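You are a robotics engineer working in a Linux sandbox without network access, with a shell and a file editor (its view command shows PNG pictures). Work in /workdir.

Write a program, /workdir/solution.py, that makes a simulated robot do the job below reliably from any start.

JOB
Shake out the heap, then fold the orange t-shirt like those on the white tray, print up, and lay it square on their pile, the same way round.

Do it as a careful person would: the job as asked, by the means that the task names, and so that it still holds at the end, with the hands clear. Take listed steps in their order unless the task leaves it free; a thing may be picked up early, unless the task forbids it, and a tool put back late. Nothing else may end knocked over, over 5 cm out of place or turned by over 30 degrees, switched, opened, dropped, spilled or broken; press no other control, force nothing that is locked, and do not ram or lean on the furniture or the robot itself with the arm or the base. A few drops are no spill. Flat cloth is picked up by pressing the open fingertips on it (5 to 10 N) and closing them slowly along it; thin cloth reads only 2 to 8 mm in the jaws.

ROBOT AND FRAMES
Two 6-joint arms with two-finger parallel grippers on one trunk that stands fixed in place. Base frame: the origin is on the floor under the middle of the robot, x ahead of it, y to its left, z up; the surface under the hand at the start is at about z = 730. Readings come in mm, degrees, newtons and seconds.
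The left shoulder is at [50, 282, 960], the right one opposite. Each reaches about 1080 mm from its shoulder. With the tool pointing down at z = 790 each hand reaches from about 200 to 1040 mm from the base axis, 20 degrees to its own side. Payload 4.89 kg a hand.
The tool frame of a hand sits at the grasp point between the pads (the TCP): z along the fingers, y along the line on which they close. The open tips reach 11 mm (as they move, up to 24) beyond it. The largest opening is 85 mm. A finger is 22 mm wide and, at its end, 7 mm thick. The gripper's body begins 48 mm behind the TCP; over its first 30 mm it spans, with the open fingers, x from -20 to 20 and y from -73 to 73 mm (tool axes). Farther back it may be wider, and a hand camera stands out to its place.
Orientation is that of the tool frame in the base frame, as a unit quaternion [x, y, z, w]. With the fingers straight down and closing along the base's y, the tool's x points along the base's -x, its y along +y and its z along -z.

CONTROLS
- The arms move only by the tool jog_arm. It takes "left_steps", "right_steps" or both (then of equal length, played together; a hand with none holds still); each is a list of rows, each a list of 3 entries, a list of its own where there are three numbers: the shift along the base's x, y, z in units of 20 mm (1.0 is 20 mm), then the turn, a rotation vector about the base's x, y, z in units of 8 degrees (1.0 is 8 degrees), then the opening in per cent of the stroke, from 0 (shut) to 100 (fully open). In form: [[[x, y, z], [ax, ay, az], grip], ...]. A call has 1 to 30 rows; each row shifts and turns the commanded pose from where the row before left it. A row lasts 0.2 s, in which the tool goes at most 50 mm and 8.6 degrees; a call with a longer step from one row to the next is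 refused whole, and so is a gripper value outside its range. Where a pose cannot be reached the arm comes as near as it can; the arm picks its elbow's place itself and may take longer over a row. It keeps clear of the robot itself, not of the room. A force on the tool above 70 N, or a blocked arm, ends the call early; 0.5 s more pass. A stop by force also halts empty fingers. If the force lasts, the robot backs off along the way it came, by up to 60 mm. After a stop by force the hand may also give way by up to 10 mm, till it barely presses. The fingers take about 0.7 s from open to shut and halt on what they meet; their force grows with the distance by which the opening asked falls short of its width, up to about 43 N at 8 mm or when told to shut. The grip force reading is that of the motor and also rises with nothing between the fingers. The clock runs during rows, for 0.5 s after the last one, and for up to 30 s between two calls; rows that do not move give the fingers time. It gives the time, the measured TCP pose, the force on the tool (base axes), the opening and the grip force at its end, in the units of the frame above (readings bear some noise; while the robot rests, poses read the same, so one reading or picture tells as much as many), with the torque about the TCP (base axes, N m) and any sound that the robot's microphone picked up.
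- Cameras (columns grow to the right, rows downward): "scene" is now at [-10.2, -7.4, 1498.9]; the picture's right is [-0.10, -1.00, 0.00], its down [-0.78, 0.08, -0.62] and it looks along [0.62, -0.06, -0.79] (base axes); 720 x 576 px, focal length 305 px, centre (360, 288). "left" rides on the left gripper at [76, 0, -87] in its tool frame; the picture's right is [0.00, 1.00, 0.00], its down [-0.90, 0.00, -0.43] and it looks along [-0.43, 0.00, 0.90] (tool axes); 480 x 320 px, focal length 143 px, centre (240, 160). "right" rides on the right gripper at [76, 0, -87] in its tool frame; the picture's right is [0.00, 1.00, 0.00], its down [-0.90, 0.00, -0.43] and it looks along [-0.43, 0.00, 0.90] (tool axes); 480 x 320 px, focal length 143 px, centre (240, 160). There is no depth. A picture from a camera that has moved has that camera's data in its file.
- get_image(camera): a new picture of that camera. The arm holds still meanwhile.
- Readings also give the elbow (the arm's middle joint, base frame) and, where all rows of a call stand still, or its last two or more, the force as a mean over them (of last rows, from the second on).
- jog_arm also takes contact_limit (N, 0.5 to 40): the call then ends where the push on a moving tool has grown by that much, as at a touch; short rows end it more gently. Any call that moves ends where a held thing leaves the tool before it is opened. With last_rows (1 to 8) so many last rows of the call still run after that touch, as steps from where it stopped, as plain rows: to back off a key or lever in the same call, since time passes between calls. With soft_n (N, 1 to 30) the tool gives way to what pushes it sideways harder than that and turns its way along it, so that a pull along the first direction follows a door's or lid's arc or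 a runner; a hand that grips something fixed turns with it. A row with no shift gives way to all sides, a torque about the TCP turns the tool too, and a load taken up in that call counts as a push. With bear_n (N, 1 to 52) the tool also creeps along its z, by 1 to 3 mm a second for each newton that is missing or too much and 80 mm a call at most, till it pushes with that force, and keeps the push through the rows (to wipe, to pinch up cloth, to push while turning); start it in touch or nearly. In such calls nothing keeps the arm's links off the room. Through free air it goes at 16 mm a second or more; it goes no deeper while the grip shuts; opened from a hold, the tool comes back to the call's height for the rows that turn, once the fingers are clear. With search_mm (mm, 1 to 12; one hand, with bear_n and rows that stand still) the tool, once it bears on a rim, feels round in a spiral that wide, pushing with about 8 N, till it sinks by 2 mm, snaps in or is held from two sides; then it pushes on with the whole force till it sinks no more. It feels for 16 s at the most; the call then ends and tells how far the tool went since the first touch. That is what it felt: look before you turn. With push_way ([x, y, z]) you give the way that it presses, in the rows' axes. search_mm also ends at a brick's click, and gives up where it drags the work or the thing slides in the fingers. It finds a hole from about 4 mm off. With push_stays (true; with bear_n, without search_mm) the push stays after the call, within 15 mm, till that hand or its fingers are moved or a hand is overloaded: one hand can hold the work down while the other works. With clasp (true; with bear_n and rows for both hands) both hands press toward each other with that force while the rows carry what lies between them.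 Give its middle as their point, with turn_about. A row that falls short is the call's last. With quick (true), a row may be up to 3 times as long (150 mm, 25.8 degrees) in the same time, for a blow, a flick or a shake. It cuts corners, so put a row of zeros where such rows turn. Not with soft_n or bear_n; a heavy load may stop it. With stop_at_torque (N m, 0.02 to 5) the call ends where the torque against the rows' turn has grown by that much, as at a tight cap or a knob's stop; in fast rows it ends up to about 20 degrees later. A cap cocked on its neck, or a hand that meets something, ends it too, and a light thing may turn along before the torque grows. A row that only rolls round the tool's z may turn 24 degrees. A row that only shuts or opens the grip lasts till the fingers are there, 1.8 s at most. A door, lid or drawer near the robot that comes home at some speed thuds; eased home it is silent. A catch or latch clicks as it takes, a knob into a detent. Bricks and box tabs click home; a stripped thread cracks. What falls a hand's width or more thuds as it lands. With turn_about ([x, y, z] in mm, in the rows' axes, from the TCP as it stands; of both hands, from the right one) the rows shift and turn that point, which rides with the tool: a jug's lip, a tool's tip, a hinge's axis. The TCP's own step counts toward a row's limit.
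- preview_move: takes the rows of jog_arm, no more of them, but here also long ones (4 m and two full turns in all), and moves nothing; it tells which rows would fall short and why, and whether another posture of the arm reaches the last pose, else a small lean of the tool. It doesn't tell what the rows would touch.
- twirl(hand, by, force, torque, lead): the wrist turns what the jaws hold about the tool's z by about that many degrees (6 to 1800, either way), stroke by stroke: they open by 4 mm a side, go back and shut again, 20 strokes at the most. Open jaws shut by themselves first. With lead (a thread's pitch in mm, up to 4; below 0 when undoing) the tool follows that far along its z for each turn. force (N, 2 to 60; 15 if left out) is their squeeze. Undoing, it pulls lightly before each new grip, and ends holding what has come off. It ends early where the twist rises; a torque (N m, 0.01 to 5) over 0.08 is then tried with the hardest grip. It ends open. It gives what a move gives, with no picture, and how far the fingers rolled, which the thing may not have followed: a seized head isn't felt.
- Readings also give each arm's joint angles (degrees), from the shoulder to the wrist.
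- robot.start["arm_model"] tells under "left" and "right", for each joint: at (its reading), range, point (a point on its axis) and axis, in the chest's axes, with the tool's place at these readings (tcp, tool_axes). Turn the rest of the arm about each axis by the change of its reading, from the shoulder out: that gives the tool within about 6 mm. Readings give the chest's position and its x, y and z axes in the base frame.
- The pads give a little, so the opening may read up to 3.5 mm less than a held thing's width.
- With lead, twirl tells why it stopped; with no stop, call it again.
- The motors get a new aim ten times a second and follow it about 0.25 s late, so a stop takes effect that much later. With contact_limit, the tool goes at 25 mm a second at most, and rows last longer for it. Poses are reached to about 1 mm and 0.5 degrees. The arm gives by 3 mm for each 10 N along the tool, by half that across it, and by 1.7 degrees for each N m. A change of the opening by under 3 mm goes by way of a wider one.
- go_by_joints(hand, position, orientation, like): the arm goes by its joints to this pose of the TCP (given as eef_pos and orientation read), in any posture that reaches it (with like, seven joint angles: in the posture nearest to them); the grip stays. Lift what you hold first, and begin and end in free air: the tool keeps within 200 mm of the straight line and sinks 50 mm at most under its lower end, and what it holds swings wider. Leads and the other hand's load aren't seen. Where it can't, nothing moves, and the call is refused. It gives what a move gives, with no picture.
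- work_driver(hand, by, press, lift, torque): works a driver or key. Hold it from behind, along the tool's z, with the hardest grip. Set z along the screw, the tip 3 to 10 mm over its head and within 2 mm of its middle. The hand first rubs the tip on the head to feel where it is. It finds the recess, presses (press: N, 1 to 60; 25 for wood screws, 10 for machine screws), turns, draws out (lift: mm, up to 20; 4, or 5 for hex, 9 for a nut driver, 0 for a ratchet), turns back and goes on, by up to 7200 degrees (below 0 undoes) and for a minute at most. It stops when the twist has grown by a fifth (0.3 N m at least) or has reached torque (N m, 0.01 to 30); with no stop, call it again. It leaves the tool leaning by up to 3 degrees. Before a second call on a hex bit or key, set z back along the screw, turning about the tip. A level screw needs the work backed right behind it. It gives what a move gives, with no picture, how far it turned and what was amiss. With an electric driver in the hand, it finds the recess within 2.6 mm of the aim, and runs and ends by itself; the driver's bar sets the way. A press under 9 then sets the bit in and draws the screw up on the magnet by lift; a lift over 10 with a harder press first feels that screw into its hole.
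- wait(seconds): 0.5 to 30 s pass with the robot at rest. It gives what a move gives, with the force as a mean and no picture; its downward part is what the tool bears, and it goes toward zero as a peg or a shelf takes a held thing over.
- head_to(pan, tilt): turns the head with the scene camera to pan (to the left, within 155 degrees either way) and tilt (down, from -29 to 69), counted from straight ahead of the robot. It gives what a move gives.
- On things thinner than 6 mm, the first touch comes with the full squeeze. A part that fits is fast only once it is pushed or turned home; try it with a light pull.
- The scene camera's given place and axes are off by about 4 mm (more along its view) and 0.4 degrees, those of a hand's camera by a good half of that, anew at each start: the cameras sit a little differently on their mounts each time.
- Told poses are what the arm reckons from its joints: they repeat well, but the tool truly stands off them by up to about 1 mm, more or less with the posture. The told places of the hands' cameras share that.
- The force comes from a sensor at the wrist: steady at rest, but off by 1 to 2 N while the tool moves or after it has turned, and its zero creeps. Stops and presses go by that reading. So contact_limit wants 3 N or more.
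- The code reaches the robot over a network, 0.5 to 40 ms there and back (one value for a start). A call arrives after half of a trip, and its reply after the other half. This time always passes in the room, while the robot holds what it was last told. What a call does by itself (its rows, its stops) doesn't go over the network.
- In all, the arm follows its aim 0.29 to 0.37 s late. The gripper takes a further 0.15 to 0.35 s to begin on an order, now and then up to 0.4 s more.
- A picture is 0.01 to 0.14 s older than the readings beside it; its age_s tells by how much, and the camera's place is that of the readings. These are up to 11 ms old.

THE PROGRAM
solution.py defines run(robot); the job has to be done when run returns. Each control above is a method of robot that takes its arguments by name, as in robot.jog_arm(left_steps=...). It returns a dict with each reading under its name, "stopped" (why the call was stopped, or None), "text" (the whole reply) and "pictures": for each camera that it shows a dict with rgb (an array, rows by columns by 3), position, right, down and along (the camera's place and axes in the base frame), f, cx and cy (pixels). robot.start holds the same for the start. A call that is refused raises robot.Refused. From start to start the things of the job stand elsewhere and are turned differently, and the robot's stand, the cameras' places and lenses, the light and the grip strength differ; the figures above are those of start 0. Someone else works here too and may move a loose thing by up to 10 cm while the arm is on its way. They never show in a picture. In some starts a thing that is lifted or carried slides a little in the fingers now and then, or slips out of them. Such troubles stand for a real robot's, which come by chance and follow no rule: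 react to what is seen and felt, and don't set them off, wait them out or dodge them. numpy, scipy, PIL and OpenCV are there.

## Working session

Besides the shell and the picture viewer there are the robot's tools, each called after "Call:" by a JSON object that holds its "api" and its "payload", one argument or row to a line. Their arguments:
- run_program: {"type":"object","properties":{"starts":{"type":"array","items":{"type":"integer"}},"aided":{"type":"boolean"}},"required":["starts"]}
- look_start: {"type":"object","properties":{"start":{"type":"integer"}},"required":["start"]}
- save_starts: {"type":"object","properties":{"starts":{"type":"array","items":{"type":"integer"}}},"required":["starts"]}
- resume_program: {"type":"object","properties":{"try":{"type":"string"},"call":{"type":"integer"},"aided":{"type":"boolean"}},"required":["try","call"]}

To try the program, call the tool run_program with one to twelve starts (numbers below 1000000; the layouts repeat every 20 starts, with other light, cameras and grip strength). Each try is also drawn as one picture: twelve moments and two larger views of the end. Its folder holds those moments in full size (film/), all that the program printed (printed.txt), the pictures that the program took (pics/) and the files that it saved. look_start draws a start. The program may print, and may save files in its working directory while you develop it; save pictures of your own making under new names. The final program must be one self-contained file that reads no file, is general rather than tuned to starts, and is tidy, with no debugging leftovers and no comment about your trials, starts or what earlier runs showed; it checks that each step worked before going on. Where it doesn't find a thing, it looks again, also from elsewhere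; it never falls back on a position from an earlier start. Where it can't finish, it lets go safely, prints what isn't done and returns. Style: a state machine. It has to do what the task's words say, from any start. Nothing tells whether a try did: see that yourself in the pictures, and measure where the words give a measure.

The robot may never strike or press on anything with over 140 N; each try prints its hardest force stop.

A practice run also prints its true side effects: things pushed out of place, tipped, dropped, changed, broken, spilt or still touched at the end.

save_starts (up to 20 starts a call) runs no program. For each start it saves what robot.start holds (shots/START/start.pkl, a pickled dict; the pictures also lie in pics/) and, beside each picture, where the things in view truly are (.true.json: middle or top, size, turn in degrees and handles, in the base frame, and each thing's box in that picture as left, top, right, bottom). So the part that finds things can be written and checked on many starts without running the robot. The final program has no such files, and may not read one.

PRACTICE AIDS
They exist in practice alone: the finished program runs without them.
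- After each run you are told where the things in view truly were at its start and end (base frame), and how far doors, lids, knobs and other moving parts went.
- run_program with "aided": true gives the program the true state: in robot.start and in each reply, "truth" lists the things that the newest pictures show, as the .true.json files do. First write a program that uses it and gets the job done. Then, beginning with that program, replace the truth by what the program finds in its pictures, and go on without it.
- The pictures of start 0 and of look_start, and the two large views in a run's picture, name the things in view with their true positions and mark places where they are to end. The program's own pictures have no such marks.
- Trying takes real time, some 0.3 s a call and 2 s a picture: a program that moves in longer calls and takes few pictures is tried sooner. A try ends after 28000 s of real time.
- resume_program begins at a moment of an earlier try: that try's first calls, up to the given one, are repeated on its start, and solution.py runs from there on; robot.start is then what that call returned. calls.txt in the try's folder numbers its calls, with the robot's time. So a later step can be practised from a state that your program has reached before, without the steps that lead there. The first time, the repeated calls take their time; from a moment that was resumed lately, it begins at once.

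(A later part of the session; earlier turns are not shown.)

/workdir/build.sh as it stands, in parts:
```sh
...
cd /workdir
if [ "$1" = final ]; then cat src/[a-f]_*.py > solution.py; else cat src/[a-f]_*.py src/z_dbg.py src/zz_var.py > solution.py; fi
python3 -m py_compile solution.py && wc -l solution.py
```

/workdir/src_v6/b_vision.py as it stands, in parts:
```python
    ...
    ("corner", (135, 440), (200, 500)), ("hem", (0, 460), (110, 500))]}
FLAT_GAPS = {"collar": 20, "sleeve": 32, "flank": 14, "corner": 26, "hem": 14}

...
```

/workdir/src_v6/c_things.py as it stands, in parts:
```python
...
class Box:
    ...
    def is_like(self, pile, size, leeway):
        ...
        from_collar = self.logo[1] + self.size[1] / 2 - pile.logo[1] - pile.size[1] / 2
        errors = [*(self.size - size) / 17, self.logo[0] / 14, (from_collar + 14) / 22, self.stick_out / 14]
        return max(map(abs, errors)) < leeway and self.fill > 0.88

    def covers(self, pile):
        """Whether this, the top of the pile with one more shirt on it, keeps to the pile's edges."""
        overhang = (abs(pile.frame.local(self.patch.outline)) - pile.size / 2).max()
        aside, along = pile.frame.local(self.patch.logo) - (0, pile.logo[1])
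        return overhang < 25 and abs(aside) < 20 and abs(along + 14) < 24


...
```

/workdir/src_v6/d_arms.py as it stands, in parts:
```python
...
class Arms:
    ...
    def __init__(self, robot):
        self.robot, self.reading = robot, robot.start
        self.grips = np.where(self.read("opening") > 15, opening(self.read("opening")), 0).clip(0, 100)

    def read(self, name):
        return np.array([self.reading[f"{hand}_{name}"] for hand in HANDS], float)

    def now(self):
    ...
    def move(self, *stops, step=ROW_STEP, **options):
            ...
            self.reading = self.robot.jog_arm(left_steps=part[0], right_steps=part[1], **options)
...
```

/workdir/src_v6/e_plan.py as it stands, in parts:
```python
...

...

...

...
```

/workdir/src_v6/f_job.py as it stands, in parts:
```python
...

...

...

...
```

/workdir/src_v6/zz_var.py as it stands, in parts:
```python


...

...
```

```bash
cd /workdir; python3 - <<'EOF'
import re
def sub(path, old, new):
    s=open(path).read(); assert s.count(old)==1,(path,old,s.count(old)); open(path,'w').write(s.replace(old,new))
sub('src/b_vision.py','"sleeve": 32,','"sleeve": 40,')
# things
sub('src/c_things.py','''        errors = [*(self.size - size) / 17, self.logo[0] / 14, (from_collar + 14) / 22, self.stick_out / 14]''',
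'''        errors = [*(self.size - size + (0, 4)) / (17, 21), self.logo[0] / 14, (from_collar + 16) / 22,
                  self.stick_out / 14]''')
sub('src/c_things.py','''    def covers(self, pile):
        """Whether this, the top of the pile with one more shirt on it, keeps to the pile's edges."""
        overhang = (abs(pile.frame.local(self.patch.outline)) - pile.size / 2).max()
        aside, along = pile.frame.local(self.patch.logo) - (0, pile.logo[1])
        return overhang < 25 and abs(aside) < 20 and abs(along + 14) < 24''',
'''    def covers(self, pile, size):
        """Whether this, the top of the pile with one more shirt of that size on it, keeps to the pile's edges."""
        overhang = (abs(pile.frame.local(self.patch.outline)) - size / 2).max()
        aside, along = pile.frame.local(self.patch.logo) - (0, pile.logo[1])
        return overhang < 26 and abs(aside) < 20 and abs(along + 29) < 23''')
# arms
sub('src/d_arms.py','''        self.grips = np.where(self.read("opening") > 15, opening(self.read("opening")), 0).clip(0, 100)

    def read(self, name):
        return np.array([self.reading[f"{hand}_{name}"] for hand in HANDS], float)
''','''        self.grips = self.measured_grips()

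    def read(self, name):
        return np.array([self.reading[f"{hand}_{name}"] for hand in HANDS], float)

    def measured_grips(self):
        return np.where(self.read("opening") > 15, opening(self.read("opening")), 0).clip(0, 100)
''')
sub('src/d_arms.py','''            if self.reading["stopped"]:
                raise''','''            if self.reading["stopped"]:
                self.grips = self.measured_grips()
                raise''')
# plan
sub('src/e_plan.py','((-170, 450), (0, 330))','((-200, 300), (0, 330))')
sub('src/e_plan.py','''def corner_in(view, near, inward, radius=65.0):
    """The outermost cloth near an expected corner, or None if the view shows no corner there."""
    points = MAP_XY[grown(grown(view.orange, -2), 2) & (length(MAP_XY - near) < radius)]''',
'''def corner_in(cloth, near, inward, radius=65.0):
    """The outermost cloth near an expected corner, or None if the map shows no corner there."""
    points = MAP_XY[grown(grown(cloth, -2), 2) & (length(MAP_XY - near) < radius)]''')
sub('src/e_plan.py','''    def shirt_in(self, picture, z=TABLE_Z + 4):
        """The largest patch on the table apart from the pile, or None."""
        camera, corners = picture["position"], self.pile.corners
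        top = camera[:2] + (corners - camera[:2]) * (camera[2] - z) / (camera[2] - self.pile_z)
        pile = map_polygon(cv2.convexHull(np.vstack([corners, top]).astype(np.float32))[:, 0])
        return next(iter(View(picture, z).patches((self.room > -25) & ~grown(pile, 24), 9000)), None)
''','''    def table_in(self, picture, z):
        """The part of a picture's map that shows the table and is clear of the pile."""
        camera, corners = picture["position"], self.pile.corners
        top = camera[:2] + (corners - camera[:2]) * (camera[2] - z) / max(camera[2] - self.pile_z, 40)
        pile = map_polygon(cv2.convexHull(np.vstack([corners, top]).astype(np.float32))[:, 0])
        return (self.room > -25) & ~grown(pile, 24)

    def shirt_in(self, picture, z=TABLE_Z + 4):
        """The largest patch on the table apart from the pile, or None."""
        return next(iter(View(picture, z).patches(self.table_in(picture, z), 9000)), None)
''')
sub('src/e_plan.py','''        corners = [corner_in(View(self.arms.picture(hand), TABLE_Z + 8), corner, inward)
                   for hand, corner, inward in zip(HANDS, hold.corners, hold.inward)]
''','''        z, pictures = TABLE_Z + 8, [self.arms.picture(hand) for hand in HANDS]
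        corners = [corner_in(View(picture, z).orange & self.table_in(picture, z), corner, inward)
                   for picture, corner, inward in zip(pictures, hold.corners, hold.inward)]
''')
# job
sub('src/f_job.py','SOFT_EDGE = np.array([5.0, 11.0])','SOFT_EDGE = np.array([3.0, 19.0])')
sub('src/f_job.py','HEM_TUCK = 18.0\n','')
sub('src/f_job.py','''            if fit.gap("sleeve") < 40 * self.leeway:
                if fit.gap("hem") > HEM_TUCK and "shoulders" not in self.strokes:
                    return self.smooth_shoulders
                if self.strokes.count("hem") < 2 and fit.gap("corner") < (35 if "hem" in self.strokes else 60):
                    return self.smooth_hem''','''            if fit.gap("sleeve") < 45 * self.leeway:
                if not self.strokes:
                    return self.smooth_shoulders
                if self.strokes.count("hem") < 2 and fit.gap("corner") < (35 if "hem" in self.strokes else 60):
                    return self.smooth_hem''')
sub('src/f_job.py','''        frame, drag = self.shirt.frame, min(2 * self.shirt.gap("hem") + 10, 80)
        self.strokes.append("shoulders")
        points, goals = frame.world([[125, 85], [-125, 85]]), frame.world([[130, 85 - drag], [-130, 85 - drag]])
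        self.hands.stroke(points, goals, frame.angle + 90, SPLAY)
''','''        frame = self.shirt.frame
        self.strokes.append("shoulders")
        for v in range(15, 75, 10):
            goals = frame.world([[130, v], [-130, v]])
            if self.place.has_room(goals, 40):
                break
        self.hands.stroke(frame.world([[125, 85], [-125, 85]]), goals, frame.angle + 90, SPLAY)
''')
sub('src/f_job.py','flap = u - self.size[0] / 2 + (0, 4)','flap = u - self.size[0] / 2 - (4, 0)')
sub('src/f_job.py','place.pile_z + 18, 0, lean=28','place.pile_z + 28, 0, lean=28')
sub('src/f_job.py','''        opened = shifted(hands.now(), grip=40)
        hands.move(opened, shifted(opened, -15 * onward, 45), shifted(opened, -70 * onward, 150))''',
'''        opened, slack = shifted(hands.now(), up=3, grip=40), np.outer([4, -4], place.pile.frame.across)
        hands.move(opened, opened, shifted(opened, slack - 15 * onward, 45), shifted(opened, -70 * onward, 150))''')
sub('src/f_job.py','''        self.done = self.step == self.stack and bool(top) and 8 < z - place.pile_z < 45 and top.covers(place.pile)
''','''        if top and self.step == self.stack:
            self.done = 8 < z - place.pile_z < 45 and top.covers(place.pile, self.size)
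''')
open('src/zz_var.py','w').write('''

def _variant(s):
    _D["cap"] = 420
    _log("VARIANT", s)
''')
EOF
./build.sh; python3 mock.py 41 2>&1 | cut -c1-200; for s in 41 59 47; do grep -E "INSPECT" runs/019_start$s/log.txt | cut -c10-200; echo; done
```

```text
1252 solution.py
Not done: the shirt is folded but does not lie square on the pile.
END 41 7205.900000000029
t=7.3 #6 PILE ([360.0, -379.9], np.float64(-179.4), [217.5, 249.0], np.float64(795.8), 'out 2', [0.3, 28.9])
t=10.2 #9 INSPECT 41/0 ov 0.17 A 30 logo 0 t11 co[84,151] sl[8,276] fl[192,304] cr[257,346] h[268,307] shake_out rim [616.8, -178.8] 60.1
t=30.2 #25 STRETCH 316
t=44.9 #33 INSPECT 41/1 ov 0.47 A 89 logo 0 t11 co[230,230] sl[153,146] fl[24,14] cr[29,20] h[2,2] shake_out corners [857.0, 155.8] 179.8
t=61.9 #45 STRETCH 315
t=76.2 #53 INSPECT 41/2 ov 0.98 A 176 logo 1 t11 co[6,5] sl[4,5] fl[6,5] cr[4,4] h[4,4] shake_out left side [831.6, 150.2] 179.9
t=97.5 #66 STRETCH 387
t=111.6 #74 INSPECT 41/3 ov 0.98 A 176 logo 1 t11 co[4,5] sl[6,5] fl[4,4] cr[4,4] h[5,4] shake_out left side [514.0, 440.4] 290.0
t=129.7 #87 STRETCH 387
t=143.8 #94 INSPECT 41/4 ov 0.98 A 176 logo 0 t11 co[4,5] sl[6,5] fl[4,4] cr[4,4] h[5,4] smooth_shoulders  [514.0, 440.4] 290.0
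t=150.0 #96 !!! NEAR (44, 'upper', 'w2') [617.6, 462.1, 884.5] [420.6, 390.4, 884.5]
t=160.1 #101 INSPECT 41/4 ov 0.98 A 176 logo 0 t11 co[4,6] sl[6,5] fl[4,4] cr[6,4] h[5,4] smooth_hem  [514.1, 440.4] 290.0
t=176.3 #111 INSPECT 41/4 ov 0.98 A 176 logo 0 t11 co[4,5] sl[6,5] fl[4,4] cr[4,4] h[5,4] fold_side  [514.0, 440.4] 290.0
t=209.5 #133 FOLDED 41 size [207.8, 475.3] out 2 fill 0.97 [595.0, 215.5] 290.0 aim [220.5, 268.0] in fit [[-104.8, 1.4], [103.0, 1.4], [103.0, 476.7], [-104.8, 476.7]]
t=233.1 #143 FOLDED 41 size [216.9, 247.8] out 1 fill 0.99 logo [1.0, 28.0] from collar -2 [639.9, 95.0] 470.0 aim [220.5, 268.0] in fit [[108.6, 491.6], [-108.4, 491.6], [-108.4, 243.8], [108.6, 243.
t=249.0 #150 SHIFT [0.0, 0.0]
t=260.6 #156 PILE ([361.8, -379.9], np.float64(-179.4), [221.6, 253.5], np.float64(815.3), 'out 1', [0.2, 29.9])
t=260.6 #156 CHECK 41 take_back dz 20 logo [0.3, -0.7] over [3.0, 4.4] [3.1, 1.6] out 1 TRUE None
t=287.6 #169 INSPECT 41/4 ov 0.98 A 176 logo 0 t11 co[4,5] sl[6,5] fl[4,4] cr[5,4] h[5,4] smooth_shoulders  [514.0, 440.4] 290.0
t=293.8 #171 !!! NEAR (44, 'upper', 'w2') [617.6, 462.1, 884.5] [420.7, 390.4, 884.5]
t=303.9 #176 INSPECT 41/4 ov 0.98 A 176 logo 0 t11 co[4,5] sl[6,5] fl[4,4] cr[5,4] h[5,4] smooth_hem  [514.0, 440.4] 290.0
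t=320.1 #186 INSPECT 41/4 ov 0.98 A 176 logo 0 t11 co[4,5] sl[6,5] fl[4,4] cr[4,4] h[5,4] fold_side  [514.0, 440.4] 290.0
t=353.3 #208 FOLDED 41 size [207.8, 475.3] out 2 fill 0.97 [595.0, 215.5] 290.0 aim [220.5, 268.0] in fit [[-104.7, 1.4], [103.0, 1.4], [103.0, 476.7], [-104.7, 476.7]]
t=376.9 #218 FOLDED 41 size [216.9, 247.8] out 1 fill 0.99 logo [1.0, 27.9] from collar -2 [639.9, 95.0] 470.0 aim [220.5, 268.0] in fit [[108.6, 491.6], [-108.4, 491.6], [-108.4, 243.7], [108.6, 243.
t=392.8 #225 SHIFT [0.0, 0.0]
t=404.4 #231 PILE ([361.8, -379.9], np.float64(-179.4), [221.6, 253.5], np.float64(815.3), 'out 1', [0.2, 29.9])
t=404.4 #231 CHECK 41 take_back dz 20 logo [0.3, -0.7] over [3.0, 4.4] [3.1, 1.6] out 1 TRUE None
t=431.4 #244 INSPECT 41/4 ov 0.98 A 176 logo 0 t11 co[4,5] sl[6,5] fl[4,4] cr[4,4] h[5,4] smooth_shoulders  [514.0, 440.4] 290.0
t=437.6 #246 !!! NEAR (44, 'upper', 'w2') [617.7, 462.1, 884.5] [420.7, 390.4, 884.5]
t=447.7 #251 INSPECT 41/4 ov 0.98 A 176 logo 0 t11 co[4,6] sl[6,5] fl[4,4] cr[6,4] h[5,4] smooth_hem  [514.1, 440.4] 290.0
t=463.9 #261 INSPECT 41/4 ov 0.98 A 176 logo 0 t11 co[4,5] sl[6,5] fl[4,4] cr[4,4] h[5,4] fold_side  [514.0, 440.4] 290.0
t=497.1 #283 FOLDED 41 size [207.8, 475.3] out 2 fill 0.97 [595.0, 215.5] 290.0 aim [220.5, 268.0] in fit [[-104.8, 1.4], [103.0, 1.4], [103.0, 476.7], [-104.8, 476.7]]
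t=520.7 #293 FOLDED 41 size [216.9, 247.8] out 1 fill 0.99 logo [1.0, 28.0] from collar -2 [639.9, 95.0] 470.0 aim [220.5, 268.0] in fit [[108.6, 491.6], [-108.4, 491.6], [-108.4, 243.8], [108.6, 243.
t=536.6 #300 SHIFT [0.0, 0.0]
t=548.2 #306 PILE ([361.8, -379.9], np.float64(-179.4), [221.6, 253.5], np.float64(815.4), 'out 1', [0.3, 29.9])
t=548.2 #306 CHECK 41 take_back dz 20 logo [0.3, -0.7] over [3.0, 4.4] [3.1, 1.6] out 1 TRUE None
t=575.2 #320 INSPECT 41/4 ov 0.98 A 176 logo 0 t11 co[4,5] sl[6,5] fl[4,4] cr[4,4] h[5,4] shake_out right side [514.0, 440.4] 290.0
t=591.5 #331 STRETCH 342
t=606.0 #338 INSPECT 41/5 ov 0.98 A 176 logo 0 t11 co[4,5] sl[6,5] fl[4,4] cr[4,4] h[5,4] smooth_shoulders  [514.0, 440.4] 290.0
t=612.2 #340 !!! NEAR (44, 'upper', 'w2') [617.7, 462.1, 884.5] [420.7, 390.4, 884.5]
t=622.3 #345 INSPECT 41/5 ov 0.98 A 176 logo 0 t11 co[4,5] sl[6,5] fl[4,4] cr[5,4] h[5,4] smooth_hem  [514.0, 440.4] 290.0
t=638.5 #355 INSPECT 41/5 ov 0.98 A 176 logo 0 t11 co[4,5] sl[6,5] fl[4,4] cr[4,4] h[5,4] fold_side  [514.0, 440.4] 290.0
t=671.7 #377 FOLDED 41 size [207.7, 475.2] out 2 fill 0.97 [595.0, 215.4] 290.0 aim [220.5, 268.0] in fit [[-104.8, 1.5], [103.0, 1.5], [103.0, 476.7], [-104.8, 476.7]]
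t=695.3 #387 FOLDED 41 size [216.9, 247.8] out 1 fill 0.99 logo [1.0, 27.9] from collar -2 [639.9, 95.0] 470.0 aim [220.5, 268.0] in fit [[108.6, 491.6], [-108.4, 491.6], [-108.4, 243.7], [108.6, 243.
t=711.2 #394 SHIFT [0.0, 0.0]
t=722.8 #400 PILE ([361.8, -379.9], np.float64(-179.4), [221.6, 253.5], np.float64(815.3), 'out 1', [0.2, 29.9])
t=722.8 #400 CHECK 41 take_back dz 20 logo [0.3, -0.7] over [3.0, 4.4] [3.1, 1.6] out 1 TRUE None
t=749.8 #413 INSPECT 41/5 ov 0.98 A 176 logo 0 t11 co[4,5] sl[6,5] fl[4,4] cr[4,4] h[5,4] smooth_shoulders  [514.0, 440.4] 290.0
t=756.0 #415 !!! NEAR (44, 'upper', 'w2') [617.7, 462.1, 884.5] [420.7, 390.4, 884.5]
t=766.1 #420 INSPECT 41/5 ov 0.98 A 176 logo 0 t11 co[4,5] sl[6,5] fl[4,4] cr[5,4] h[5,4] smooth_hem  [514.0, 440.4] 290.0
t=782.3 #430 INSPECT 41/5 ov 0.98 A 176 logo 0 t11 co[4,5] sl[6,5] fl[4,4] cr[4,4] h[5,4] fold_side  [514.0, 440.4] 290.0
t=815.5 #452 FOLDED 41 size [207.8, 475.3] out 2 fill 0.97 [595.0, 215.5] 290.0 aim [220.5, 268.0] in fit [[-104.8, 1.4], [103.0, 1.4], [103.0, 476.7], [-104.8, 476.7]]
t=839.1 #462 FOLDED 41 size [216.9, 247.8] out 1 fill 0.99 logo [1.0, 27.9] from collar -2 [639.9, 95.0] 470.0 aim [220.5, 268.0] in fit [[108.6, 491.6], [-108.4, 491.6], [-108.4, 243.7], [108.6, 243.
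t=855.0 #469 SHIFT [0.0, 0.0]
t=866.6 #475 PILE ([361.8, -379.9], np.float64(-179.4), [221.6, 253.5], np.float64(815.3), 'out 1', [0.3, 29.9])
t=866.6 #475 CHECK 41 take_back dz 20 logo [0.3, -0.7] over [3.0, 4.4] [3.1, 1.6] out 1 TRUE None
t=893.6 #488 INSPECT 41/5 ov 0.98 A 176 logo 0 t11 co[4,5] sl[6,5] fl[4,4] cr[4,4] h[5,4] smooth_shoulders  [514.0, 440.4] 290.0
t=899.8 #490 !!! NEAR (44, 'upper', 'w2') [617.7, 462.1, 884.5] [420.7, 390.4, 884.5]
t=909.9 #495 INSPECT 41/5 ov 0.98 A 176 logo 0 t11 co[4,5] sl[6,5] fl[4,4] cr[4,4] h[5,4] smooth_hem  [514.0, 440.4] 290.0
t=926.1 #505 INSPECT 41/5 ov 0.98 A 176 logo 0 t11 co[4,5] sl[6,5] fl[4,4] cr[4,4] h[5,4] fold_side  [514.0, 440.4] 290.0
t=959.3 #527 FOLDED 41 size [207.7, 475.3] out 2 fill 0.97 [595.0, 215.5] 290.0 aim [220.5, 268.0] in fit [[-104.8, 1.4], [103.0, 1.4], [103.0, 476.7], [-104.8, 476.7]]
t=982.9 #537 FOLDED 41 size [216.9, 247.8] out 1 fill 0.99 logo [1.0, 28.0] from collar -2 [639.9, 95.0] 470.0 aim [220.5, 268.0] in fit [[108.6, 491.6], [-108.4, 491.6], [-108.4, 243.7], [108.6, 243.
t=998.8 #544 SHIFT [0.0, 0.0]
t=1010.4 #550 PILE ([361.8, -379.9], np.float64(-179.4), [221.6, 253.5], np.float64(815.3), 'out 1', [0.3, 29.9])
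t=1010.4 #550 CHECK 41 take_back dz 20 logo [0.3, -0.7] over [3.0, 4.4] [3.1, 1.6] out 1 TRUE None
t=1037.4 #564 INSPECT 41/5 ov 0.98 A 176 logo 0 t11 co[4,5] sl[6,5] fl[4,4] cr[5,4] h[5,4] shake_out right side [514.0, 440.4] 290.0
t=1053.7 #575 STRETCH 342
t=1068.2 #582 INSPECT 41/6 ov 0.98 A 176 logo 0 t11 co[4,5] sl[6,5] fl[4,4] cr[4,4] h[5,4] smooth_shoulders  [514.0, 440.4] 290.0
t=1074.4 #584 !!! NEAR (44, 'upper', 'w2') [617.7, 462.1, 884.5] [420.7, 390.4, 884.5]
t=1084.5 #589 INSPECT 41/6 ov 0.98 A 176 logo 0 t11 co[4,5] sl[6,5] fl[4,4] cr[5,4] h[5,4] smooth_hem  [514.0, 440.4] 290.0
t=1100.7 #599 INSPECT 41/6 ov 0.98 A 176 logo 0 t11 co[4,5] sl[6,5] fl[4,4] cr[4,4] h[5,4] fold_side  [514.0, 440.4] 290.0
t=1133.9 #621 FOLDED 41 size [207.7, 475.3] out 2 fill 0.97 [595.0, 215.5] 290.0 aim [220.5, 268.0] in fit [[-104.8, 1.4], [103.0, 1.4], [103.0, 476.7], [-104.8, 476.7]]
t=1157.5 #631 FOLDED 41 size [216.9, 247.7] out 1 fill 0.99 logo [1.0, 28.0] from collar -2 [639.9, 94.9] 470.0 aim [220.5, 268.0] in fit [[108.6, 491.6], [-108.4, 491.6], [-108.4, 243.8], [108.6, 243
t=1173.4 #638 SHIFT [0.0, 0.0]
t=1185.0 #644 PILE ([361.8, -379.9], np.float64(-179.4), [221.6, 253.5], np.float64(815.3), 'out 1', [0.3, 30.0])
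t=1185.0 #644 CHECK 41 take_back dz 20 logo [0.3, -0.7] over [3.0, 4.4] [3.1, 1.6] out 1 TRUE None
t=1212.0 #657 INSPECT 41/6 ov 0.98 A 176 logo 0 t11 co[4,5] sl[6,5] fl[4,4] cr[4,4] h[5,4] smooth_shoulders  [514.0, 440.4] 290.0
t=1218.2 #659 !!! NEAR (44, 'upper', 'w2') [617.7, 462.1, 884.5] [420.7, 390.4, 884.5]
t=1228.3 #664 INSPECT 41/6 ov 0.98 A 176 logo 0 t11 co[4,6] sl[6,5] fl[4,4] cr[6,4] h[5,4] smooth_hem  [514.1, 440.4] 290.0
t=1244.5 #674 INSPECT 41/6 ov 0.98 A 176 logo 0 t11 co[4,5] sl[6,5] fl[4,4] cr[4,4] h[5,4] fold_side  [514.0, 440.4] 290.0
t=1277.7 #696 FOLDED 41 size [207.8, 475.5] out 2 fill 0.97 [595.0, 215.4] 290.0 aim [220.5, 268.0] in fit [[-104.7, 1.4], [103.0, 1.4], [103.0, 476.8], [-104.7, 476.8]]
t=1301.3 #706 FOLDED 41 size [216.9, 247.7] out 1 fill 0.99 logo [1.0, 28.0] from collar -2 [639.9, 94.9] 470.0 aim [220.5, 268.0] in fit [[108.6, 491.6], [-108.4, 491.6], [-108.4, 243.8], [108.6, 243
t=1317.2 #713 SHIFT [0.0, 0.0]
t=1328.8 #719 PILE ([361.8, -379.9], np.float64(-179.4), [221.6, 253.5], np.float64(815.4), 'out 1', [0.3, 29.9])
t=1328.8 #719 CHECK 41 take_back dz 20 logo [0.3, -0.7] over [3.0, 4.4] [3.1, 1.6] out 1 TRUE None
t=1355.8 #732 INSPECT 41/6 ov 0.98 A 176 logo 0 t11 co[4,5] sl[6,5] fl[4,4] cr[5,4] h[5,4] smooth_shoulders  [514.0, 440.4] 290.0
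t=1362.0 #734 !!! NEAR (44, 'upper', 'w2') [617.6, 462.1, 884.5] [420.7, 390.4, 884.5]
t=1372.1 #739 INSPECT 41/6 ov 0.98 A 176 logo 0 t11 co[4,5] sl[6,5] fl[4,4] cr[5,4] h[5,4] smooth_hem  [514.0, 440.4] 290.0
t=1388.3 #749 INSPECT 41/6 ov 0.98 A 176 logo 0 t11 co[4,5] sl[6,5] fl[4,4] cr[4,4] h[5,4] fold_side  [514.0, 440.4] 290.0
t=1421.5 #771 FOLDED 41 size [207.8, 475.3] out 2 fill 0.97 [595.0, 215.5] 290.0 aim [220.5, 268.0] in fit [[-104.7, 1.4], [103.0, 1.4], [103.0, 476.7], [-104.7, 476.7]]
t=1445.1 #781 FOLDED 41 size [216.9, 247.8] out 1 fill 0.99 logo [1.0, 28.0] from collar -2 [639.9, 95.0] 470.0 aim [220.5, 268.0] in fit [[108.6, 491.6], [-108.4, 491.6], [-108.4, 243.8], [108.6, 243
t=1461.0 #788 SHIFT [0.0, 0.0]
t=1472.6 #794 PILE ([361.8, -379.9], np.float64(-179.4), [221.6, 253.5], np.float64(815.4), 'out 1', [0.3, 29.9])
t=1472.6 #794 CHECK 41 take_back dz 20 logo [0.3, -0.7] over [3.0, 4.4] [3.1, 1.6] out 1 TRUE None
t=1499.6 #808 INSPECT 41/6 ov 0.98 A 176 logo 0 t11 co[4,5] sl[6,5] fl[4,4] cr[5,4] h[5,4] shake_out left side [514.0, 440.4] 290.0
t=1516.9 #821 STRETCH 386
t=1531.0 #828 INSPECT 41/7 ov 0.98 A 176 logo 0 t11 co[4,5] sl[6,5] fl[4,4] cr[4,4] h[5,4] smooth_shoulders  [514.0, 440.4] 290.0
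t=1537.2 #830 !!! NEAR (44, 'upper', 'w2') [617.7, 462.1, 884.5] [420.7, 390.4, 884.5]
t=1547.3 #835 INSPECT 41/7 ov 0.98 A 176 logo 0 t11 co[4,6] sl[6,5] fl[4,4] cr[5,4] h[5,4] smooth_hem  [514.1, 440.4] 290.0
t=1563.5 #845 INSPECT 41/7 ov 0.98 A 176 logo 0 t11 co[4,5] sl[6,5] fl[4,4] cr[4,4] h[5,4] fold_side  [514.0, 440.4] 290.0
t=1596.7 #867 FOLDED 41 size [207.8, 475.3] out 2 fill 0.97 [595.0, 215.5] 290.0 aim [220.5, 268.0] in fit [[-104.8, 1.4], [103.0, 1.4], [103.0, 476.7], [-104.8, 476.7]]
t=1620.3 #877 FOLDED 41 size [216.9, 247.8] out 1 fill 0.99 logo [1.0, 27.9] from collar -2 [639.9, 95.0] 470.0 aim [220.5, 268.0] in fit [[108.6, 491.6], [-108.4, 491.6], [-108.4, 243.7], [108.6, 243
t=1636.2 #884 SHIFT [0.0, 0.0]
t=1647.8 #890 PILE ([361.8, -379.9], np.float64(-179.4), [221.6, 253.5], np.float64(815.3), 'out 1', [0.2, 29.9])
t=1647.8 #890 CHECK 41 take_back dz 20 logo [0.3, -0.7] over [3.0, 4.4] [3.1, 1.6] out 1 TRUE None
t=1674.8 #903 INSPECT 41/7 ov 0.98 A 176 logo 0 t11 co[4,5] sl[6,5] fl[4,4] cr[5,4] h[5,4] smooth_shoulders  [514.0, 440.4] 290.0
t=1681.0 #905 !!! NEAR (44, 'upper', 'w2') [617.6, 462.1, 884.5] [420.7, 390.4, 884.5]
t=1691.1 #910 INSPECT 41/7 ov 0.98 A 176 logo 0 t11 co[4,5] sl[6,5] fl[4,4] cr[5,4] h[5,4] smooth_hem  [514.0, 440.4] 290.0
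t=1707.3 #920 INSPECT 41/7 ov 0.98 A 176 logo 0 t11 co[4,5] sl[6,5] fl[4,4] cr[4,4] h[5,4] fold_side  [514.0, 440.4] 290.0
t=1740.5 #942 FOLDED 41 size [207.7, 475.3] out 2 fill 0.97 [595.0, 215.5] 290.0 aim [220.5, 268.0] in fit [[-104.8, 1.4], [103.0, 1.4], [103.0, 476.7], [-104.8, 476.7]]
t=1764.1 #952 FOLDED 41 size [216.9, 247.8] out 1 fill 0.99 logo [1.0, 28.0] from collar -2 [639.9, 95.0] 470.0 aim [220.5, 268.0] in fit [[108.6, 491.6], [-108.4, 491.6], [-108.4, 243.8], [108.6, 243
t=1780.0 #959 SHIFT [0.0, 0.0]
t=1791.6 #965 PILE ([361.8, -379.9], np.float64(-179.4), [221.6, 253.5], np.float64(815.3), 'out 1', [0.2, 29.9])
t=1791.6 #965 CHECK 41 take_back dz 20 logo [0.3, -0.7] over [3.0, 4.4] [3.1, 1.6] out 1 TRUE None
t=1818.6 #978 INSPECT 41/7 ov 0.98 A 176 logo 0 t11 co[4,5] sl[6,5] fl[4,4] cr[5,4] h[5,4] smooth_shoulders  [514.0, 440.4] 290.0
t=1824.8 #980 !!! NEAR (44, 'upper', 'w2') [617.7, 462.1, 884.5] [420.7, 390.4, 884.5]
t=1834.9 #985 INSPECT 41/7 ov 0.98 A 176 logo 0 t11 co[4,5] sl[6,5] fl[4,4] cr[5,4] h[5,4] smooth_hem  [514.0, 440.4] 290.0
t=1851.1 #995 INSPECT 41/7 ov 0.98 A 176 logo 0 t11 co[4,5] sl[6,5] fl[4,4] cr[4,4] h[5,4] fold_side  [514.0, 440.4] 290.0
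t=1884.3 #1017 FOLDED 41 size [207.7, 475.3] out 2 fill 0.97 [595.0, 215.5] 290.0 aim [220.5, 268.0] in fit [[-104.8, 1.4], [103.0, 1.4], [103.0, 476.7], [-104.8, 476.7]]
t=1907.9 #1027 FOLDED 41 size [216.9, 247.8] out 1 fill 0.99 logo [1.0, 27.9] from collar -2 [639.9, 95.0] 470.0 aim [220.5, 268.0] in fit [[108.6, 491.6], [-108.4, 491.6], [-108.4, 243.7], [108.6, 24
t=1923.8 #1034 SHIFT [0.0, 0.0]
t=1935.4 #1040 PILE ([361.8, -379.9], np.float64(-179.4), [221.6, 253.5], np.float64(815.3), 'out 1', [0.3, 29.9])
t=1935.4 #1040 CHECK 41 take_back dz 20 logo [0.3, -0.7] over [3.0, 4.4] [3.1, 1.6] out 1 TRUE None
t=1962.4 #1054 INSPECT 41/7 ov 0.98 A 176 logo 0 t11 co[4,5] sl[6,5] fl[4,4] cr[5,4] h[5,4] shake_out right side [514.0, 440.4] 290.0
t=1978.7 #1065 STRETCH 342
t=1993.2 #1072 INSPECT 41/8 ov 0.98 A 176 logo 0 t11 co[4,5] sl[6,5] fl[4,4] cr[4,4] h[5,4] smooth_shoulders  [514.0, 440.4] 290.0
t=1999.4 #1074 !!! NEAR (44, 'upper', 'w2') [617.7, 462.1, 884.5] [420.7, 390.4, 884.5]
t=2009.5 #1079 INSPECT 41/8 ov 0.98 A 176 logo 0 t11 co[4,5] sl[6,5] fl[4,4] cr[5,4] h[5,4] smooth_hem  [514.0, 440.4] 290.0
t=2025.7 #1089 INSPECT 41/8 ov 0.98 A 176 logo 0 t11 co[4,5] sl[6,5] fl[4,4] cr[4,4] h[5,4] fold_side  [514.0, 440.4] 290.0
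t=2058.9 #1111 FOLDED 41 size [207.8, 475.3] out 2 fill 0.97 [595.0, 215.5] 290.0 aim [220.5, 268.0] in fit [[-104.7, 1.4], [103.0, 1.4], [103.0, 476.7], [-104.7, 476.7]]
< truncated lines 134-357 >
...])
t=5634.2 #2996 CHECK 41 take_back dz 20 logo [0.3, -0.7] over [3.0, 4.4] [3.1, 1.6] out 1 TRUE None
t=5661.2 #3010 INSPECT 41/15 ov 0.98 A 176 logo 0 t11 co[4,5] sl[6,5] fl[4,4] cr[4,4] h[5,4] shake_out left side [514.0, 440.4] 290.0
t=5678.5 #3023 STRETCH 386
t=5692.6 #3030 INSPECT 41/16 ov 0.98 A 176 logo 0 t11 co[4,5] sl[6,5] fl[4,4] cr[4,4] h[5,4] smooth_shoulders  [514.0, 440.4] 290.0
t=5698.8 #3032 !!! NEAR (44, 'upper', 'w2') [617.7, 462.1, 884.5] [420.7, 390.4, 884.5]
t=5708.9 #3037 INSPECT 41/16 ov 0.98 A 176 logo 0 t11 co[4,5] sl[6,5] fl[4,4] cr[5,4] h[5,4] smooth_hem  [514.0, 440.4] 290.0
t=5725.1 #3047 INSPECT 41/16 ov 0.98 A 176 logo 0 t11 co[4,5] sl[6,5] fl[4,4] cr[4,4] h[5,4] fold_side  [514.0, 440.4] 290.0
t=5758.3 #3069 FOLDED 41 size [207.8, 475.3] out 2 fill 0.97 [595.0, 215.5] 290.0 aim [220.5, 268.0] in fit [[-104.7, 1.4], [103.0, 1.4], [103.0, 476.7], [-104.7, 476.7]]
t=5781.9 #3079 FOLDED 41 size [216.9, 247.7] out 1 fill 0.99 logo [1.0, 28.0] from collar -2 [639.9, 94.9] 470.0 aim [220.5, 268.0] in fit [[108.6, 491.6], [-108.4, 491.6], [-108.4, 243.8], [108.6, 24
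t=5797.8 #3086 SHIFT [0.0, 0.0]
t=5809.4 #3092 PILE ([361.8, -379.9], np.float64(-179.4), [221.6, 253.5], np.float64(815.3), 'out 1', [0.3, 30.0])
t=5809.4 #3092 CHECK 41 take_back dz 20 logo [0.3, -0.7] over [3.0, 4.4] [3.1, 1.6] out 1 TRUE None
t=5836.4 #3105 INSPECT 41/16 ov 0.98 A 176 logo 0 t11 co[4,5] sl[6,5] fl[4,4] cr[4,4] h[5,4] smooth_shoulders  [514.0, 440.4] 290.0
t=5842.6 #3107 !!! NEAR (44, 'upper', 'w2') [617.7, 462.1, 884.5] [420.7, 390.4, 884.5]
t=5852.7 #3112 INSPECT 41/16 ov 0.98 A 176 logo 0 t11 co[4,5] sl[6,5] fl[4,4] cr[5,4] h[5,4] smooth_hem  [514.0, 440.4] 290.0
t=5868.9 #3122 INSPECT 41/16 ov 0.98 A 176 logo 0 t11 co[4,5] sl[6,5] fl[4,4] cr[4,4] h[5,4] fold_side  [514.0, 440.4] 290.0
t=5902.1 #3144 FOLDED 41 size [207.8, 475.4] out 2 fill 0.97 [595.0, 215.5] 290.0 aim [220.5, 268.0] in fit [[-104.8, 1.3], [103.0, 1.3], [103.0, 476.7], [-104.8, 476.7]]
t=5925.7 #3154 FOLDED 41 size [216.9, 247.8] out 1 fill 0.99 logo [1.1, 28.0] from collar -1 [639.9, 95.0] 470.0 aim [220.5, 268.0] in fit [[108.6, 491.6], [-108.4, 491.6], [-108.4, 243.8], [108.6, 24
t=5941.6 #3161 SHIFT [0.0, 0.0]
t=5953.2 #3167 PILE ([361.8, -379.9], np.float64(-179.4), [221.6, 253.5], np.float64(815.4), 'out 1', [0.3, 29.9])
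t=5953.2 #3167 CHECK 41 take_back dz 20 logo [0.3, -0.7] over [3.0, 4.4] [3.1, 1.6] out 1 TRUE None
t=5980.2 #3180 INSPECT 41/16 ov 0.98 A 176 logo 0 t11 co[4,5] sl[6,5] fl[4,4] cr[5,4] h[5,4] smooth_shoulders  [514.0, 440.4] 290.0
t=5986.4 #3182 !!! NEAR (44, 'upper', 'w2') [617.7, 462.1, 884.5] [420.7, 390.4, 884.5]
t=5996.5 #3187 INSPECT 41/16 ov 0.98 A 176 logo 0 t11 co[4,6] sl[6,5] fl[4,4] cr[5,4] h[5,4] smooth_hem  [514.1, 440.4] 290.0
t=6012.7 #3197 INSPECT 41/16 ov 0.98 A 176 logo 0 t11 co[4,5] sl[6,5] fl[4,4] cr[4,4] h[5,4] fold_side  [514.0, 440.4] 290.0
t=6045.9 #3219 FOLDED 41 size [207.8, 475.3] out 2 fill 0.97 [595.0, 215.5] 290.0 aim [220.5, 268.0] in fit [[-104.8, 1.4], [103.0, 1.4], [103.0, 476.7], [-104.8, 476.7]]
t=6069.5 #3229 FOLDED 41 size [216.9, 247.8] out 1 fill 0.99 logo [1.0, 28.0] from collar -2 [639.9, 95.0] 470.0 aim [220.5, 268.0] in fit [[108.6, 491.6], [-108.4, 491.6], [-108.4, 243.7], [108.6, 24
t=6085.4 #3236 SHIFT [0.0, 0.0]
t=6097.0 #3242 PILE ([361.8, -379.9], np.float64(-179.4), [221.6, 253.5], np.float64(815.3), 'out 1', [0.2, 29.9])
t=6097.0 #3242 CHECK 41 take_back dz 20 logo [0.3, -0.7] over [3.0, 4.4] [3.1, 1.6] out 1 TRUE None
t=6124.0 #3256 INSPECT 41/16 ov 0.98 A 176 logo 0 t11 co[4,5] sl[6,5] fl[4,4] cr[4,4] h[5,4] shake_out right side [514.0, 440.4] 290.0
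t=6140.3 #3267 STRETCH 342
t=6154.8 #3274 INSPECT 41/17 ov 0.98 A 176 logo 0 t11 co[4,5] sl[6,5] fl[4,4] cr[4,4] h[5,4] smooth_shoulders  [514.0, 440.4] 290.0
t=6161.0 #3276 !!! NEAR (44, 'upper', 'w2') [617.7, 462.1, 884.5] [420.7, 390.4, 884.5]
t=6171.1 #3281 INSPECT 41/17 ov 0.98 A 176 logo 0 t11 co[4,5] sl[6,5] fl[4,4] cr[4,4] h[5,4] smooth_hem  [514.0, 440.4] 290.0
t=6187.3 #3291 INSPECT 41/17 ov 0.98 A 176 logo 0 t11 co[4,5] sl[6,5] fl[4,4] cr[5,4] h[5,4] fold_side  [514.0, 440.4] 290.0
t=6220.5 #3313 FOLDED 41 size [207.8, 475.3] out 2 fill 0.97 [595.0, 215.5] 290.0 aim [220.5, 268.0] in fit [[-104.7, 1.4], [103.0, 1.4], [103.0, 476.7], [-104.7, 476.7]]
t=6244.1 #3323 FOLDED 41 size [216.9, 247.8] out 1 fill 0.99 logo [1.0, 27.9] from collar -2 [639.9, 95.0] 470.0 aim [220.5, 268.0] in fit [[108.6, 491.6], [-108.4, 491.6], [-108.4, 243.7], [108.6, 24
t=6260.0 #3330 SHIFT [0.0, 0.0]
t=6271.6 #3336 PILE ([361.8, -379.9], np.float64(-179.4), [221.6, 253.5], np.float64(815.3), 'out 1', [0.3, 29.9])
t=6271.6 #3336 CHECK 41 take_back dz 20 logo [0.3, -0.7] over [3.0, 4.4] [3.1, 1.6] out 1 TRUE None
t=6298.6 #3349 INSPECT 41/17 ov 0.98 A 176 logo 0 t11 co[4,5] sl[6,5] fl[4,4] cr[4,4] h[5,4] smooth_shoulders  [514.0, 440.4] 290.0
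t=6304.8 #3351 !!! NEAR (44, 'upper', 'w2') [617.7, 462.1, 884.5] [420.7, 390.4, 884.5]
t=6314.9 #3356 INSPECT 41/17 ov 0.98 A 176 logo 0 t11 co[4,5] sl[6,5] fl[4,4] cr[5,4] h[5,4] smooth_hem  [514.0, 440.4] 290.0
t=6331.1 #3366 INSPECT 41/17 ov 0.98 A 176 logo 0 t11 co[4,5] sl[6,5] fl[4,4] cr[4,4] h[5,4] fold_side  [514.0, 440.4] 290.0
t=6364.3 #3388 FOLDED 41 size [207.8, 475.3] out 2 fill 0.97 [595.0, 215.5] 290.0 aim [220.5, 268.0] in fit [[-104.8, 1.4], [103.0, 1.4], [103.0, 476.7], [-104.8, 476.7]]
t=6387.9 #3398 FOLDED 41 size [216.9, 247.8] out 1 fill 0.99 logo [1.0, 28.0] from collar -2 [639.9, 95.0] 470.0 aim [220.5, 268.0] in fit [[108.6, 491.6], [-108.4, 491.6], [-108.4, 243.7], [108.6, 24
t=6403.8 #3405 SHIFT [0.0, 0.0]
t=6415.4 #3411 PILE ([361.8, -379.9], np.float64(-179.4), [221.6, 253.5], np.float64(815.3), 'out 1', [0.3, 29.9])
t=6415.4 #3411 CHECK 41 take_back dz 20 logo [0.3, -0.7] over [3.0, 4.4] [3.1, 1.6] out 1 TRUE None
t=6442.4 #3424 INSPECT 41/17 ov 0.98 A 176 logo 0 t11 co[4,5] sl[6,5] fl[4,4] cr[5,4] h[5,4] smooth_shoulders  [514.0, 440.4] 290.0
t=6448.6 #3426 !!! NEAR (44, 'upper', 'w2') [617.7, 462.1, 884.5] [420.7, 390.4, 884.5]
t=6458.7 #3431 INSPECT 41/17 ov 0.98 A 176 logo 0 t11 co[4,6] sl[6,5] fl[4,4] cr[6,4] h[5,4] smooth_hem  [514.1, 440.4] 290.0
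t=6474.9 #3441 INSPECT 41/17 ov 0.98 A 176 logo 0 t11 co[4,5] sl[6,5] fl[4,4] cr[4,4] h[5,4] fold_side  [514.0, 440.4] 290.0
t=6508.1 #3463 FOLDED 41 size [207.8, 475.3] out 2 fill 0.97 [595.0, 215.5] 290.0 aim [220.5, 268.0] in fit [[-104.8, 1.4], [103.0, 1.4], [103.0, 476.7], [-104.8, 476.7]]
t=6531.7 #3473 FOLDED 41 size [216.9, 247.8] out 1 fill 0.99 logo [1.0, 28.0] from collar -2 [639.9, 95.0] 470.0 aim [220.5, 268.0] in fit [[108.6, 491.6], [-108.4, 491.6], [-108.4, 243.7], [108.6, 24
t=6547.6 #3480 SHIFT [0.0, 0.0]
t=6559.2 #3486 PILE ([361.8, -379.9], np.float64(-179.4), [221.6, 253.5], np.float64(815.3), 'out 1', [0.3, 29.9])
t=6559.2 #3486 CHECK 41 take_back dz 20 logo [0.3, -0.7] over [3.0, 4.4] [3.1, 1.6] out 1 TRUE None
t=6586.2 #3500 INSPECT 41/17 ov 0.98 A 176 logo 0 t11 co[4,5] sl[6,5] fl[4,4] cr[4,4] h[5,4] shake_out right side [514.0, 440.4] 290.0
t=6602.5 #3511 STRETCH 342
t=6617.0 #3518 INSPECT 41/18 ov 0.98 A 176 logo 0 t11 co[4,5] sl[6,5] fl[4,4] cr[4,4] h[5,4] smooth_shoulders  [514.0, 440.4] 290.0
t=6623.2 #3520 !!! NEAR (44, 'upper', 'w2') [617.7, 462.1, 884.5] [420.7, 390.4, 884.5]
t=6633.3 #3525 INSPECT 41/18 ov 0.98 A 176 logo 0 t11 co[4,6] sl[6,5] fl[4,4] cr[5,4] h[5,4] smooth_hem  [514.1, 440.4] 290.0
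t=6649.5 #3535 INSPECT 41/18 ov 0.98 A 176 logo 0 t11 co[4,5] sl[6,5] fl[4,4] cr[4,4] h[5,4] fold_side  [514.0, 440.4] 290.0
t=6682.7 #3557 FOLDED 41 size [207.8, 475.3] out 2 fill 0.97 [595.0, 215.5] 290.0 aim [220.5, 268.0] in fit [[-104.8, 1.4], [103.0, 1.4], [103.0, 476.7], [-104.8, 476.7]]
t=6706.3 #3567 FOLDED 41 size [216.9, 247.7] out 1 fill 0.99 logo [1.0, 28.0] from collar -2 [639.9, 94.9] 470.0 aim [220.5, 268.0] in fit [[108.6, 491.6], [-108.4, 491.6], [-108.4, 243.8], [108.6, 24
t=6722.2 #3574 SHIFT [0.0, 0.0]
t=6733.8 #3580 PILE ([361.8, -379.9], np.float64(-179.4), [221.6, 253.5], np.float64(815.3), 'out 1', [0.2, 29.9])
t=6733.8 #3580 CHECK 41 take_back dz 20 logo [0.3, -0.7] over [3.0, 4.4] [3.1, 1.6] out 1 TRUE None
t=6760.8 #3593 INSPECT 41/18 ov 0.98 A 176 logo 0 t11 co[4,5] sl[6,5] fl[4,4] cr[4,4] h[5,4] smooth_shoulders  [514.0, 440.4] 290.0
t=6767.0 #3595 !!! NEAR (44, 'upper', 'w2') [617.7, 462.1, 884.5] [420.7, 390.4, 884.5]
t=6777.1 #3600 INSPECT 41/18 ov 0.98 A 176 logo 0 t11 co[4,5] sl[6,5] fl[4,4] cr[4,4] h[5,4] smooth_hem  [514.0, 440.4] 290.0
t=6793.3 #3610 INSPECT 41/18 ov 0.98 A 176 logo 0 t11 co[4,5] sl[6,5] fl[4,4] cr[4,4] h[5,4] fold_side  [514.0, 440.4] 290.0
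t=6826.5 #3632 FOLDED 41 size [207.8, 475.4] out 2 fill 0.97 [595.0, 215.5] 290.0 aim [220.5, 268.0] in fit [[-104.8, 1.3], [103.0, 1.3], [103.0, 476.7], [-104.8, 476.7]]
t=6850.1 #3642 FOLDED 41 size [216.9, 247.8] out 1 fill 0.99 logo [1.1, 28.0] from collar -2 [639.9, 95.0] 470.0 aim [220.5, 268.0] in fit [[108.6, 491.5], [-108.4, 491.5], [-108.4, 243.8], [108.6, 24
t=6866.0 #3649 SHIFT [0.0, 0.0]
t=6877.6 #3655 PILE ([361.8, -379.9], np.float64(-179.4), [221.6, 253.5], np.float64(815.3), 'out 1', [0.3, 29.9])
t=6877.6 #3655 CHECK 41 take_back dz 20 logo [0.3, -0.7] over [3.0, 4.4] [3.1, 1.6] out 1 TRUE None
t=6904.6 #3668 INSPECT 41/18 ov 0.98 A 176 logo 0 t11 co[4,5] sl[6,5] fl[4,4] cr[4,4] h[5,4] smooth_shoulders  [514.0, 440.4] 290.0
t=6910.8 #3670 !!! NEAR (44, 'upper', 'w2') [617.6, 462.1, 884.5] [420.7, 390.4, 884.5]
t=6920.9 #3675 INSPECT 41/18 ov 0.98 A 176 logo 0 t11 co[4,6] sl[6,5] fl[4,4] cr[5,4] h[5,4] smooth_hem  [514.1, 440.4] 290.0
t=6937.1 #3685 INSPECT 41/18 ov 0.98 A 176 logo 0 t11 co[4,5] sl[6,5] fl[4,4] cr[4,4] h[5,4] fold_side  [514.0, 440.4] 290.0
t=6970.3 #3707 FOLDED 41 size [207.7, 475.3] out 2 fill 0.97 [595.0, 215.5] 290.0 aim [220.5, 268.0] in fit [[-104.8, 1.4], [103.0, 1.4], [103.0, 476.7], [-104.8, 476.7]]
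t=6993.9 #3717 FOLDED 41 size [216.9, 247.7] out 1 fill 0.99 logo [1.0, 28.0] from collar -2 [639.9, 94.9] 470.0 aim [220.5, 268.0] in fit [[108.6, 491.6], [-108.4, 491.6], [-108.4, 243.8], [108.6, 24
t=7009.8 #3724 SHIFT [0.0, 0.0]
t=7021.4 #3730 PILE ([361.8, -379.9], np.float64(-179.4), [221.6, 253.5], np.float64(815.3), 'out 1', [0.2, 29.9])
t=7021.4 #3730 CHECK 41 take_back dz 20 logo [0.3, -0.7] over [3.0, 4.4] [3.1, 1.6] out 1 TRUE None
t=7048.4 #3744 INSPECT 41/18 ov 0.98 A 176 logo 0 t11 co[4,5] sl[6,5] fl[4,4] cr[4,4] h[5,4] shake_out left side [514.0, 440.4] 290.0
t=7065.7 #3757 STRETCH 386
t=7079.8 #3764 INSPECT 41/19 ov 0.98 A 176 logo 0 t11 co[4,5] sl[6,5] fl[4,4] cr[4,4] h[5,4] smooth_shoulders  [514.0, 440.4] 290.0
t=7086.0 #3766 !!! NEAR (44, 'upper', 'w2') [617.7, 462.1, 884.5] [420.7, 390.4, 884.5]
t=7096.1 #3771 INSPECT 41/19 ov 0.98 A 176 logo 0 t11 co[4,6] sl[6,5] fl[4,4] cr[6,4] h[5,4] smooth_hem  [514.1, 440.4] 290.0
t=7112.3 #3781 INSPECT 41/19 ov 0.98 A 176 logo 0 t11 co[4,5] sl[6,5] fl[4,4] cr[4,4] h[5,4] fold_side  [514.0, 440.4] 290.0
t=7145.5 #3803 FOLDED 41 size [207.8, 475.3] out 2 fill 0.97 [595.0, 215.5] 290.0 aim [220.5, 268.0] in fit [[-104.8, 1.4], [103.0, 1.4], [103.0, 476.7], [-104.8, 476.7]]
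t=7169.1 #3813 FOLDED 41 size [216.9, 247.8] out 1 fill 0.99 logo [1.0, 27.9] from collar -2 [639.9, 95.0] 470.0 aim [220.5, 268.0] in fit [[108.6, 491.6], [-108.4, 491.6], [-108.4, 243.7], [108.6, 24
t=7185.0 #3820 SHIFT [0.0, 0.0]
t=7196.6 #3826 PILE ([361.8, -379.9], np.float64(-179.4), [221.6, 253.5], np.float64(815.3), 'out 1', [0.2, 29.9])
t=7196.6 #3826 CHECK 41 finish dz 20 logo [0.3, -0.7] over [3.0, 4.4] [3.1, 1.6] out 1 TRUE None
t=7205.9 #3830 PRINT Not done: the shirt is folded but does not lie square on the pile.
t=7205.9 #3830 END

t=10.1 #9 INSPECT 41/0 ov 0.15 A 26 logo 0 t11 co[166,93] sl[279,8] fl[307,190] cr[345,252] h[307,256] shake_out rim [364.7, -36.0] 52.1
t=50.4 #31 INSPECT 41/1 ov 0.45 A 80 logo 1 t11 co[175,179] sl[133,194] fl[15,92] cr[12,53] h[6,12] shake_out corners [812.4, 108.0] 166.4
t=86.2 #55 INSPECT 41/2 ov 0.87 A 152 logo 0 t11 co[6,4] sl[9,31] fl[6,44] cr[40,69] h[34,28] shake_out right side [573.6, 372.1] 255.1
t=124.6 #74 INSPECT 41/3 ov 0.93 A 169 logo 0 t11 co[11,8] sl[23,19] fl[4,11] cr[12,29] h[5,15] smooth_shoulders  [500.8, 415.8] 290.8
t=142.3 #82 INSPECT 41/3 ov 0.95 A 174 logo 0 t11 co[4,4] sl[23,19] fl[4,4] cr[8,11] h[4,5] smooth_hem  [480.8, 474.1] 290.5
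t=160.0 #93 INSPECT 41/3 ov 0.95 A 175 logo 0 t11 co[4,4] sl[25,20] fl[4,2] cr[4,4] h[5,5] fold_side  [503.5, 437.1] 289.3

t=10.5 #9 INSPECT 59/0 ov 0.15 A 25 logo 0 t11 co[170,98] sl[281,9] fl[308,191] cr[349,251] h[307,259] shake_out rim [360.9, -40.5] 52.9
t=51.8 #31 INSPECT 59/1 ov 0.46 A 81 logo 0 t11 co[163,182] sl[146,127] fl[61,5] cr[62,20] h[21,10] shake_out corners [193.2, 340.7] 337.2
t=88.8 #54 INSPECT 59/2 ov 0.85 A 150 logo 0 t11 co[10,8] sl[8,41] fl[8,50] cr[42,75] h[34,32] shake_out left side [564.7, 411.2] 255.4
t=122.0 #74 INSPECT 59/3 ov 0.89 A 156 logo 0 t11 co[25,28] sl[9,28] fl[4,29] cr[8,46] h[4,20] shake_out right side [612.5, 420.7] 246.5
t=155.3 #91 INSPECT 59/4 ov 0.91 A 161 logo 0 t11 co[24,24] sl[12,9] fl[4,28] cr[14,39] h[4,6] smooth_hem  [501.6, 427.6] 290.9
t=174.9 #102 INSPECT 59/4 ov 0.93 A 168 logo 0 t11 co[10,10] sl[23,18] fl[5,4] cr[10,8] h[6,5] fold_side  [530.8, 395.9] 289.1
t=200.2 #121 INSPECT 59/4 ov 0.72 A 128 logo 0 t11 co[23,8] sl[172,21] fl[80,2] cr[81,8] h[16,6] shake_out left side [534.4, 395.1] 289.1
t=209.8 #131 INSPECT 59/4 ov 0.72 A 128 logo 0 t11 co[21,8] sl[170,21] fl[80,2] cr[82,8] h[16,6] shake_out corners [533.5, 394.5] 289.1
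t=219.5 #141 INSPECT 59/4 ov 0.72 A 128 logo 0 t11 co[23,10] sl[170,21] fl[80,2] cr[82,7] h[18,6] shake_out corners [534.1, 395.2] 288.9
t=232.5 #151 INSPECT 59/4 ov 0.72 A 128 logo 0 t11 co[23,8] sl[170,21] fl[80,2] cr[81,8] h[16,6] shake_out corners [534.7, 395.0] 289.0
t=266.6 #170 INSPECT 59/5 ov 0.72 A 124 logo 0 t11 co[69,26] sl[151,5] fl[23,69] cr[12,95] h[5,47] shake_out left side [358.2, 350.5] 330.7

t=10.2 #9 INSPECT 47/0 ov 0.15 A 27 logo 0 t11 co[162,91] sl[276,9] fl[305,191] cr[343,254] h[307,256] shake_out rim [866.2, -44.0] 232.5
t=54.0 #31 INSPECT 47/1 ov 0.44 A 76 logo 0 t11 co[230,214] sl[165,155] fl[13,42] cr[14,30] h[2,4] shake_out corners [122.1, 185.5] 356.1
t=94.9 #59 INSPECT 47/2 ov 0.79 A 141 logo 0 t11 co[77,52] sl[55,58] fl[18,4] cr[32,8] h[4,4] shake_out left side [570.9, 381.7] 263.6
t=128.1 #79 INSPECT 47/3 ov 0.88 A 157 logo 0 t11 co[36,40] sl[17,38] fl[11,8] cr[25,16] h[8,2] shake_out right side [600.4, 374.8] 257.6
t=164.2 #98 INSPECT 47/4 ov 0.91 A 164 logo 0 t11 co[12,10] sl[19,23] fl[6,29] cr[30,37] h[4,10] smooth_hem  [511.0, 385.2] 293.7
t=183.2 #109 INSPECT 47/4 ov 0.94 A 168 logo 0 t11 co[9,10] sl[18,21] fl[6,14] cr[24,6] h[2,5] smooth_hem  [532.0, 362.3] 293.9
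t=202.0 #120 INSPECT 47/4 ov 0.94 A 170 logo 0 t11 co[6,10] sl[23,22] fl[4,6] cr[14,2] h[4,2] fold_side  [551.7, 347.3] 293.0
```

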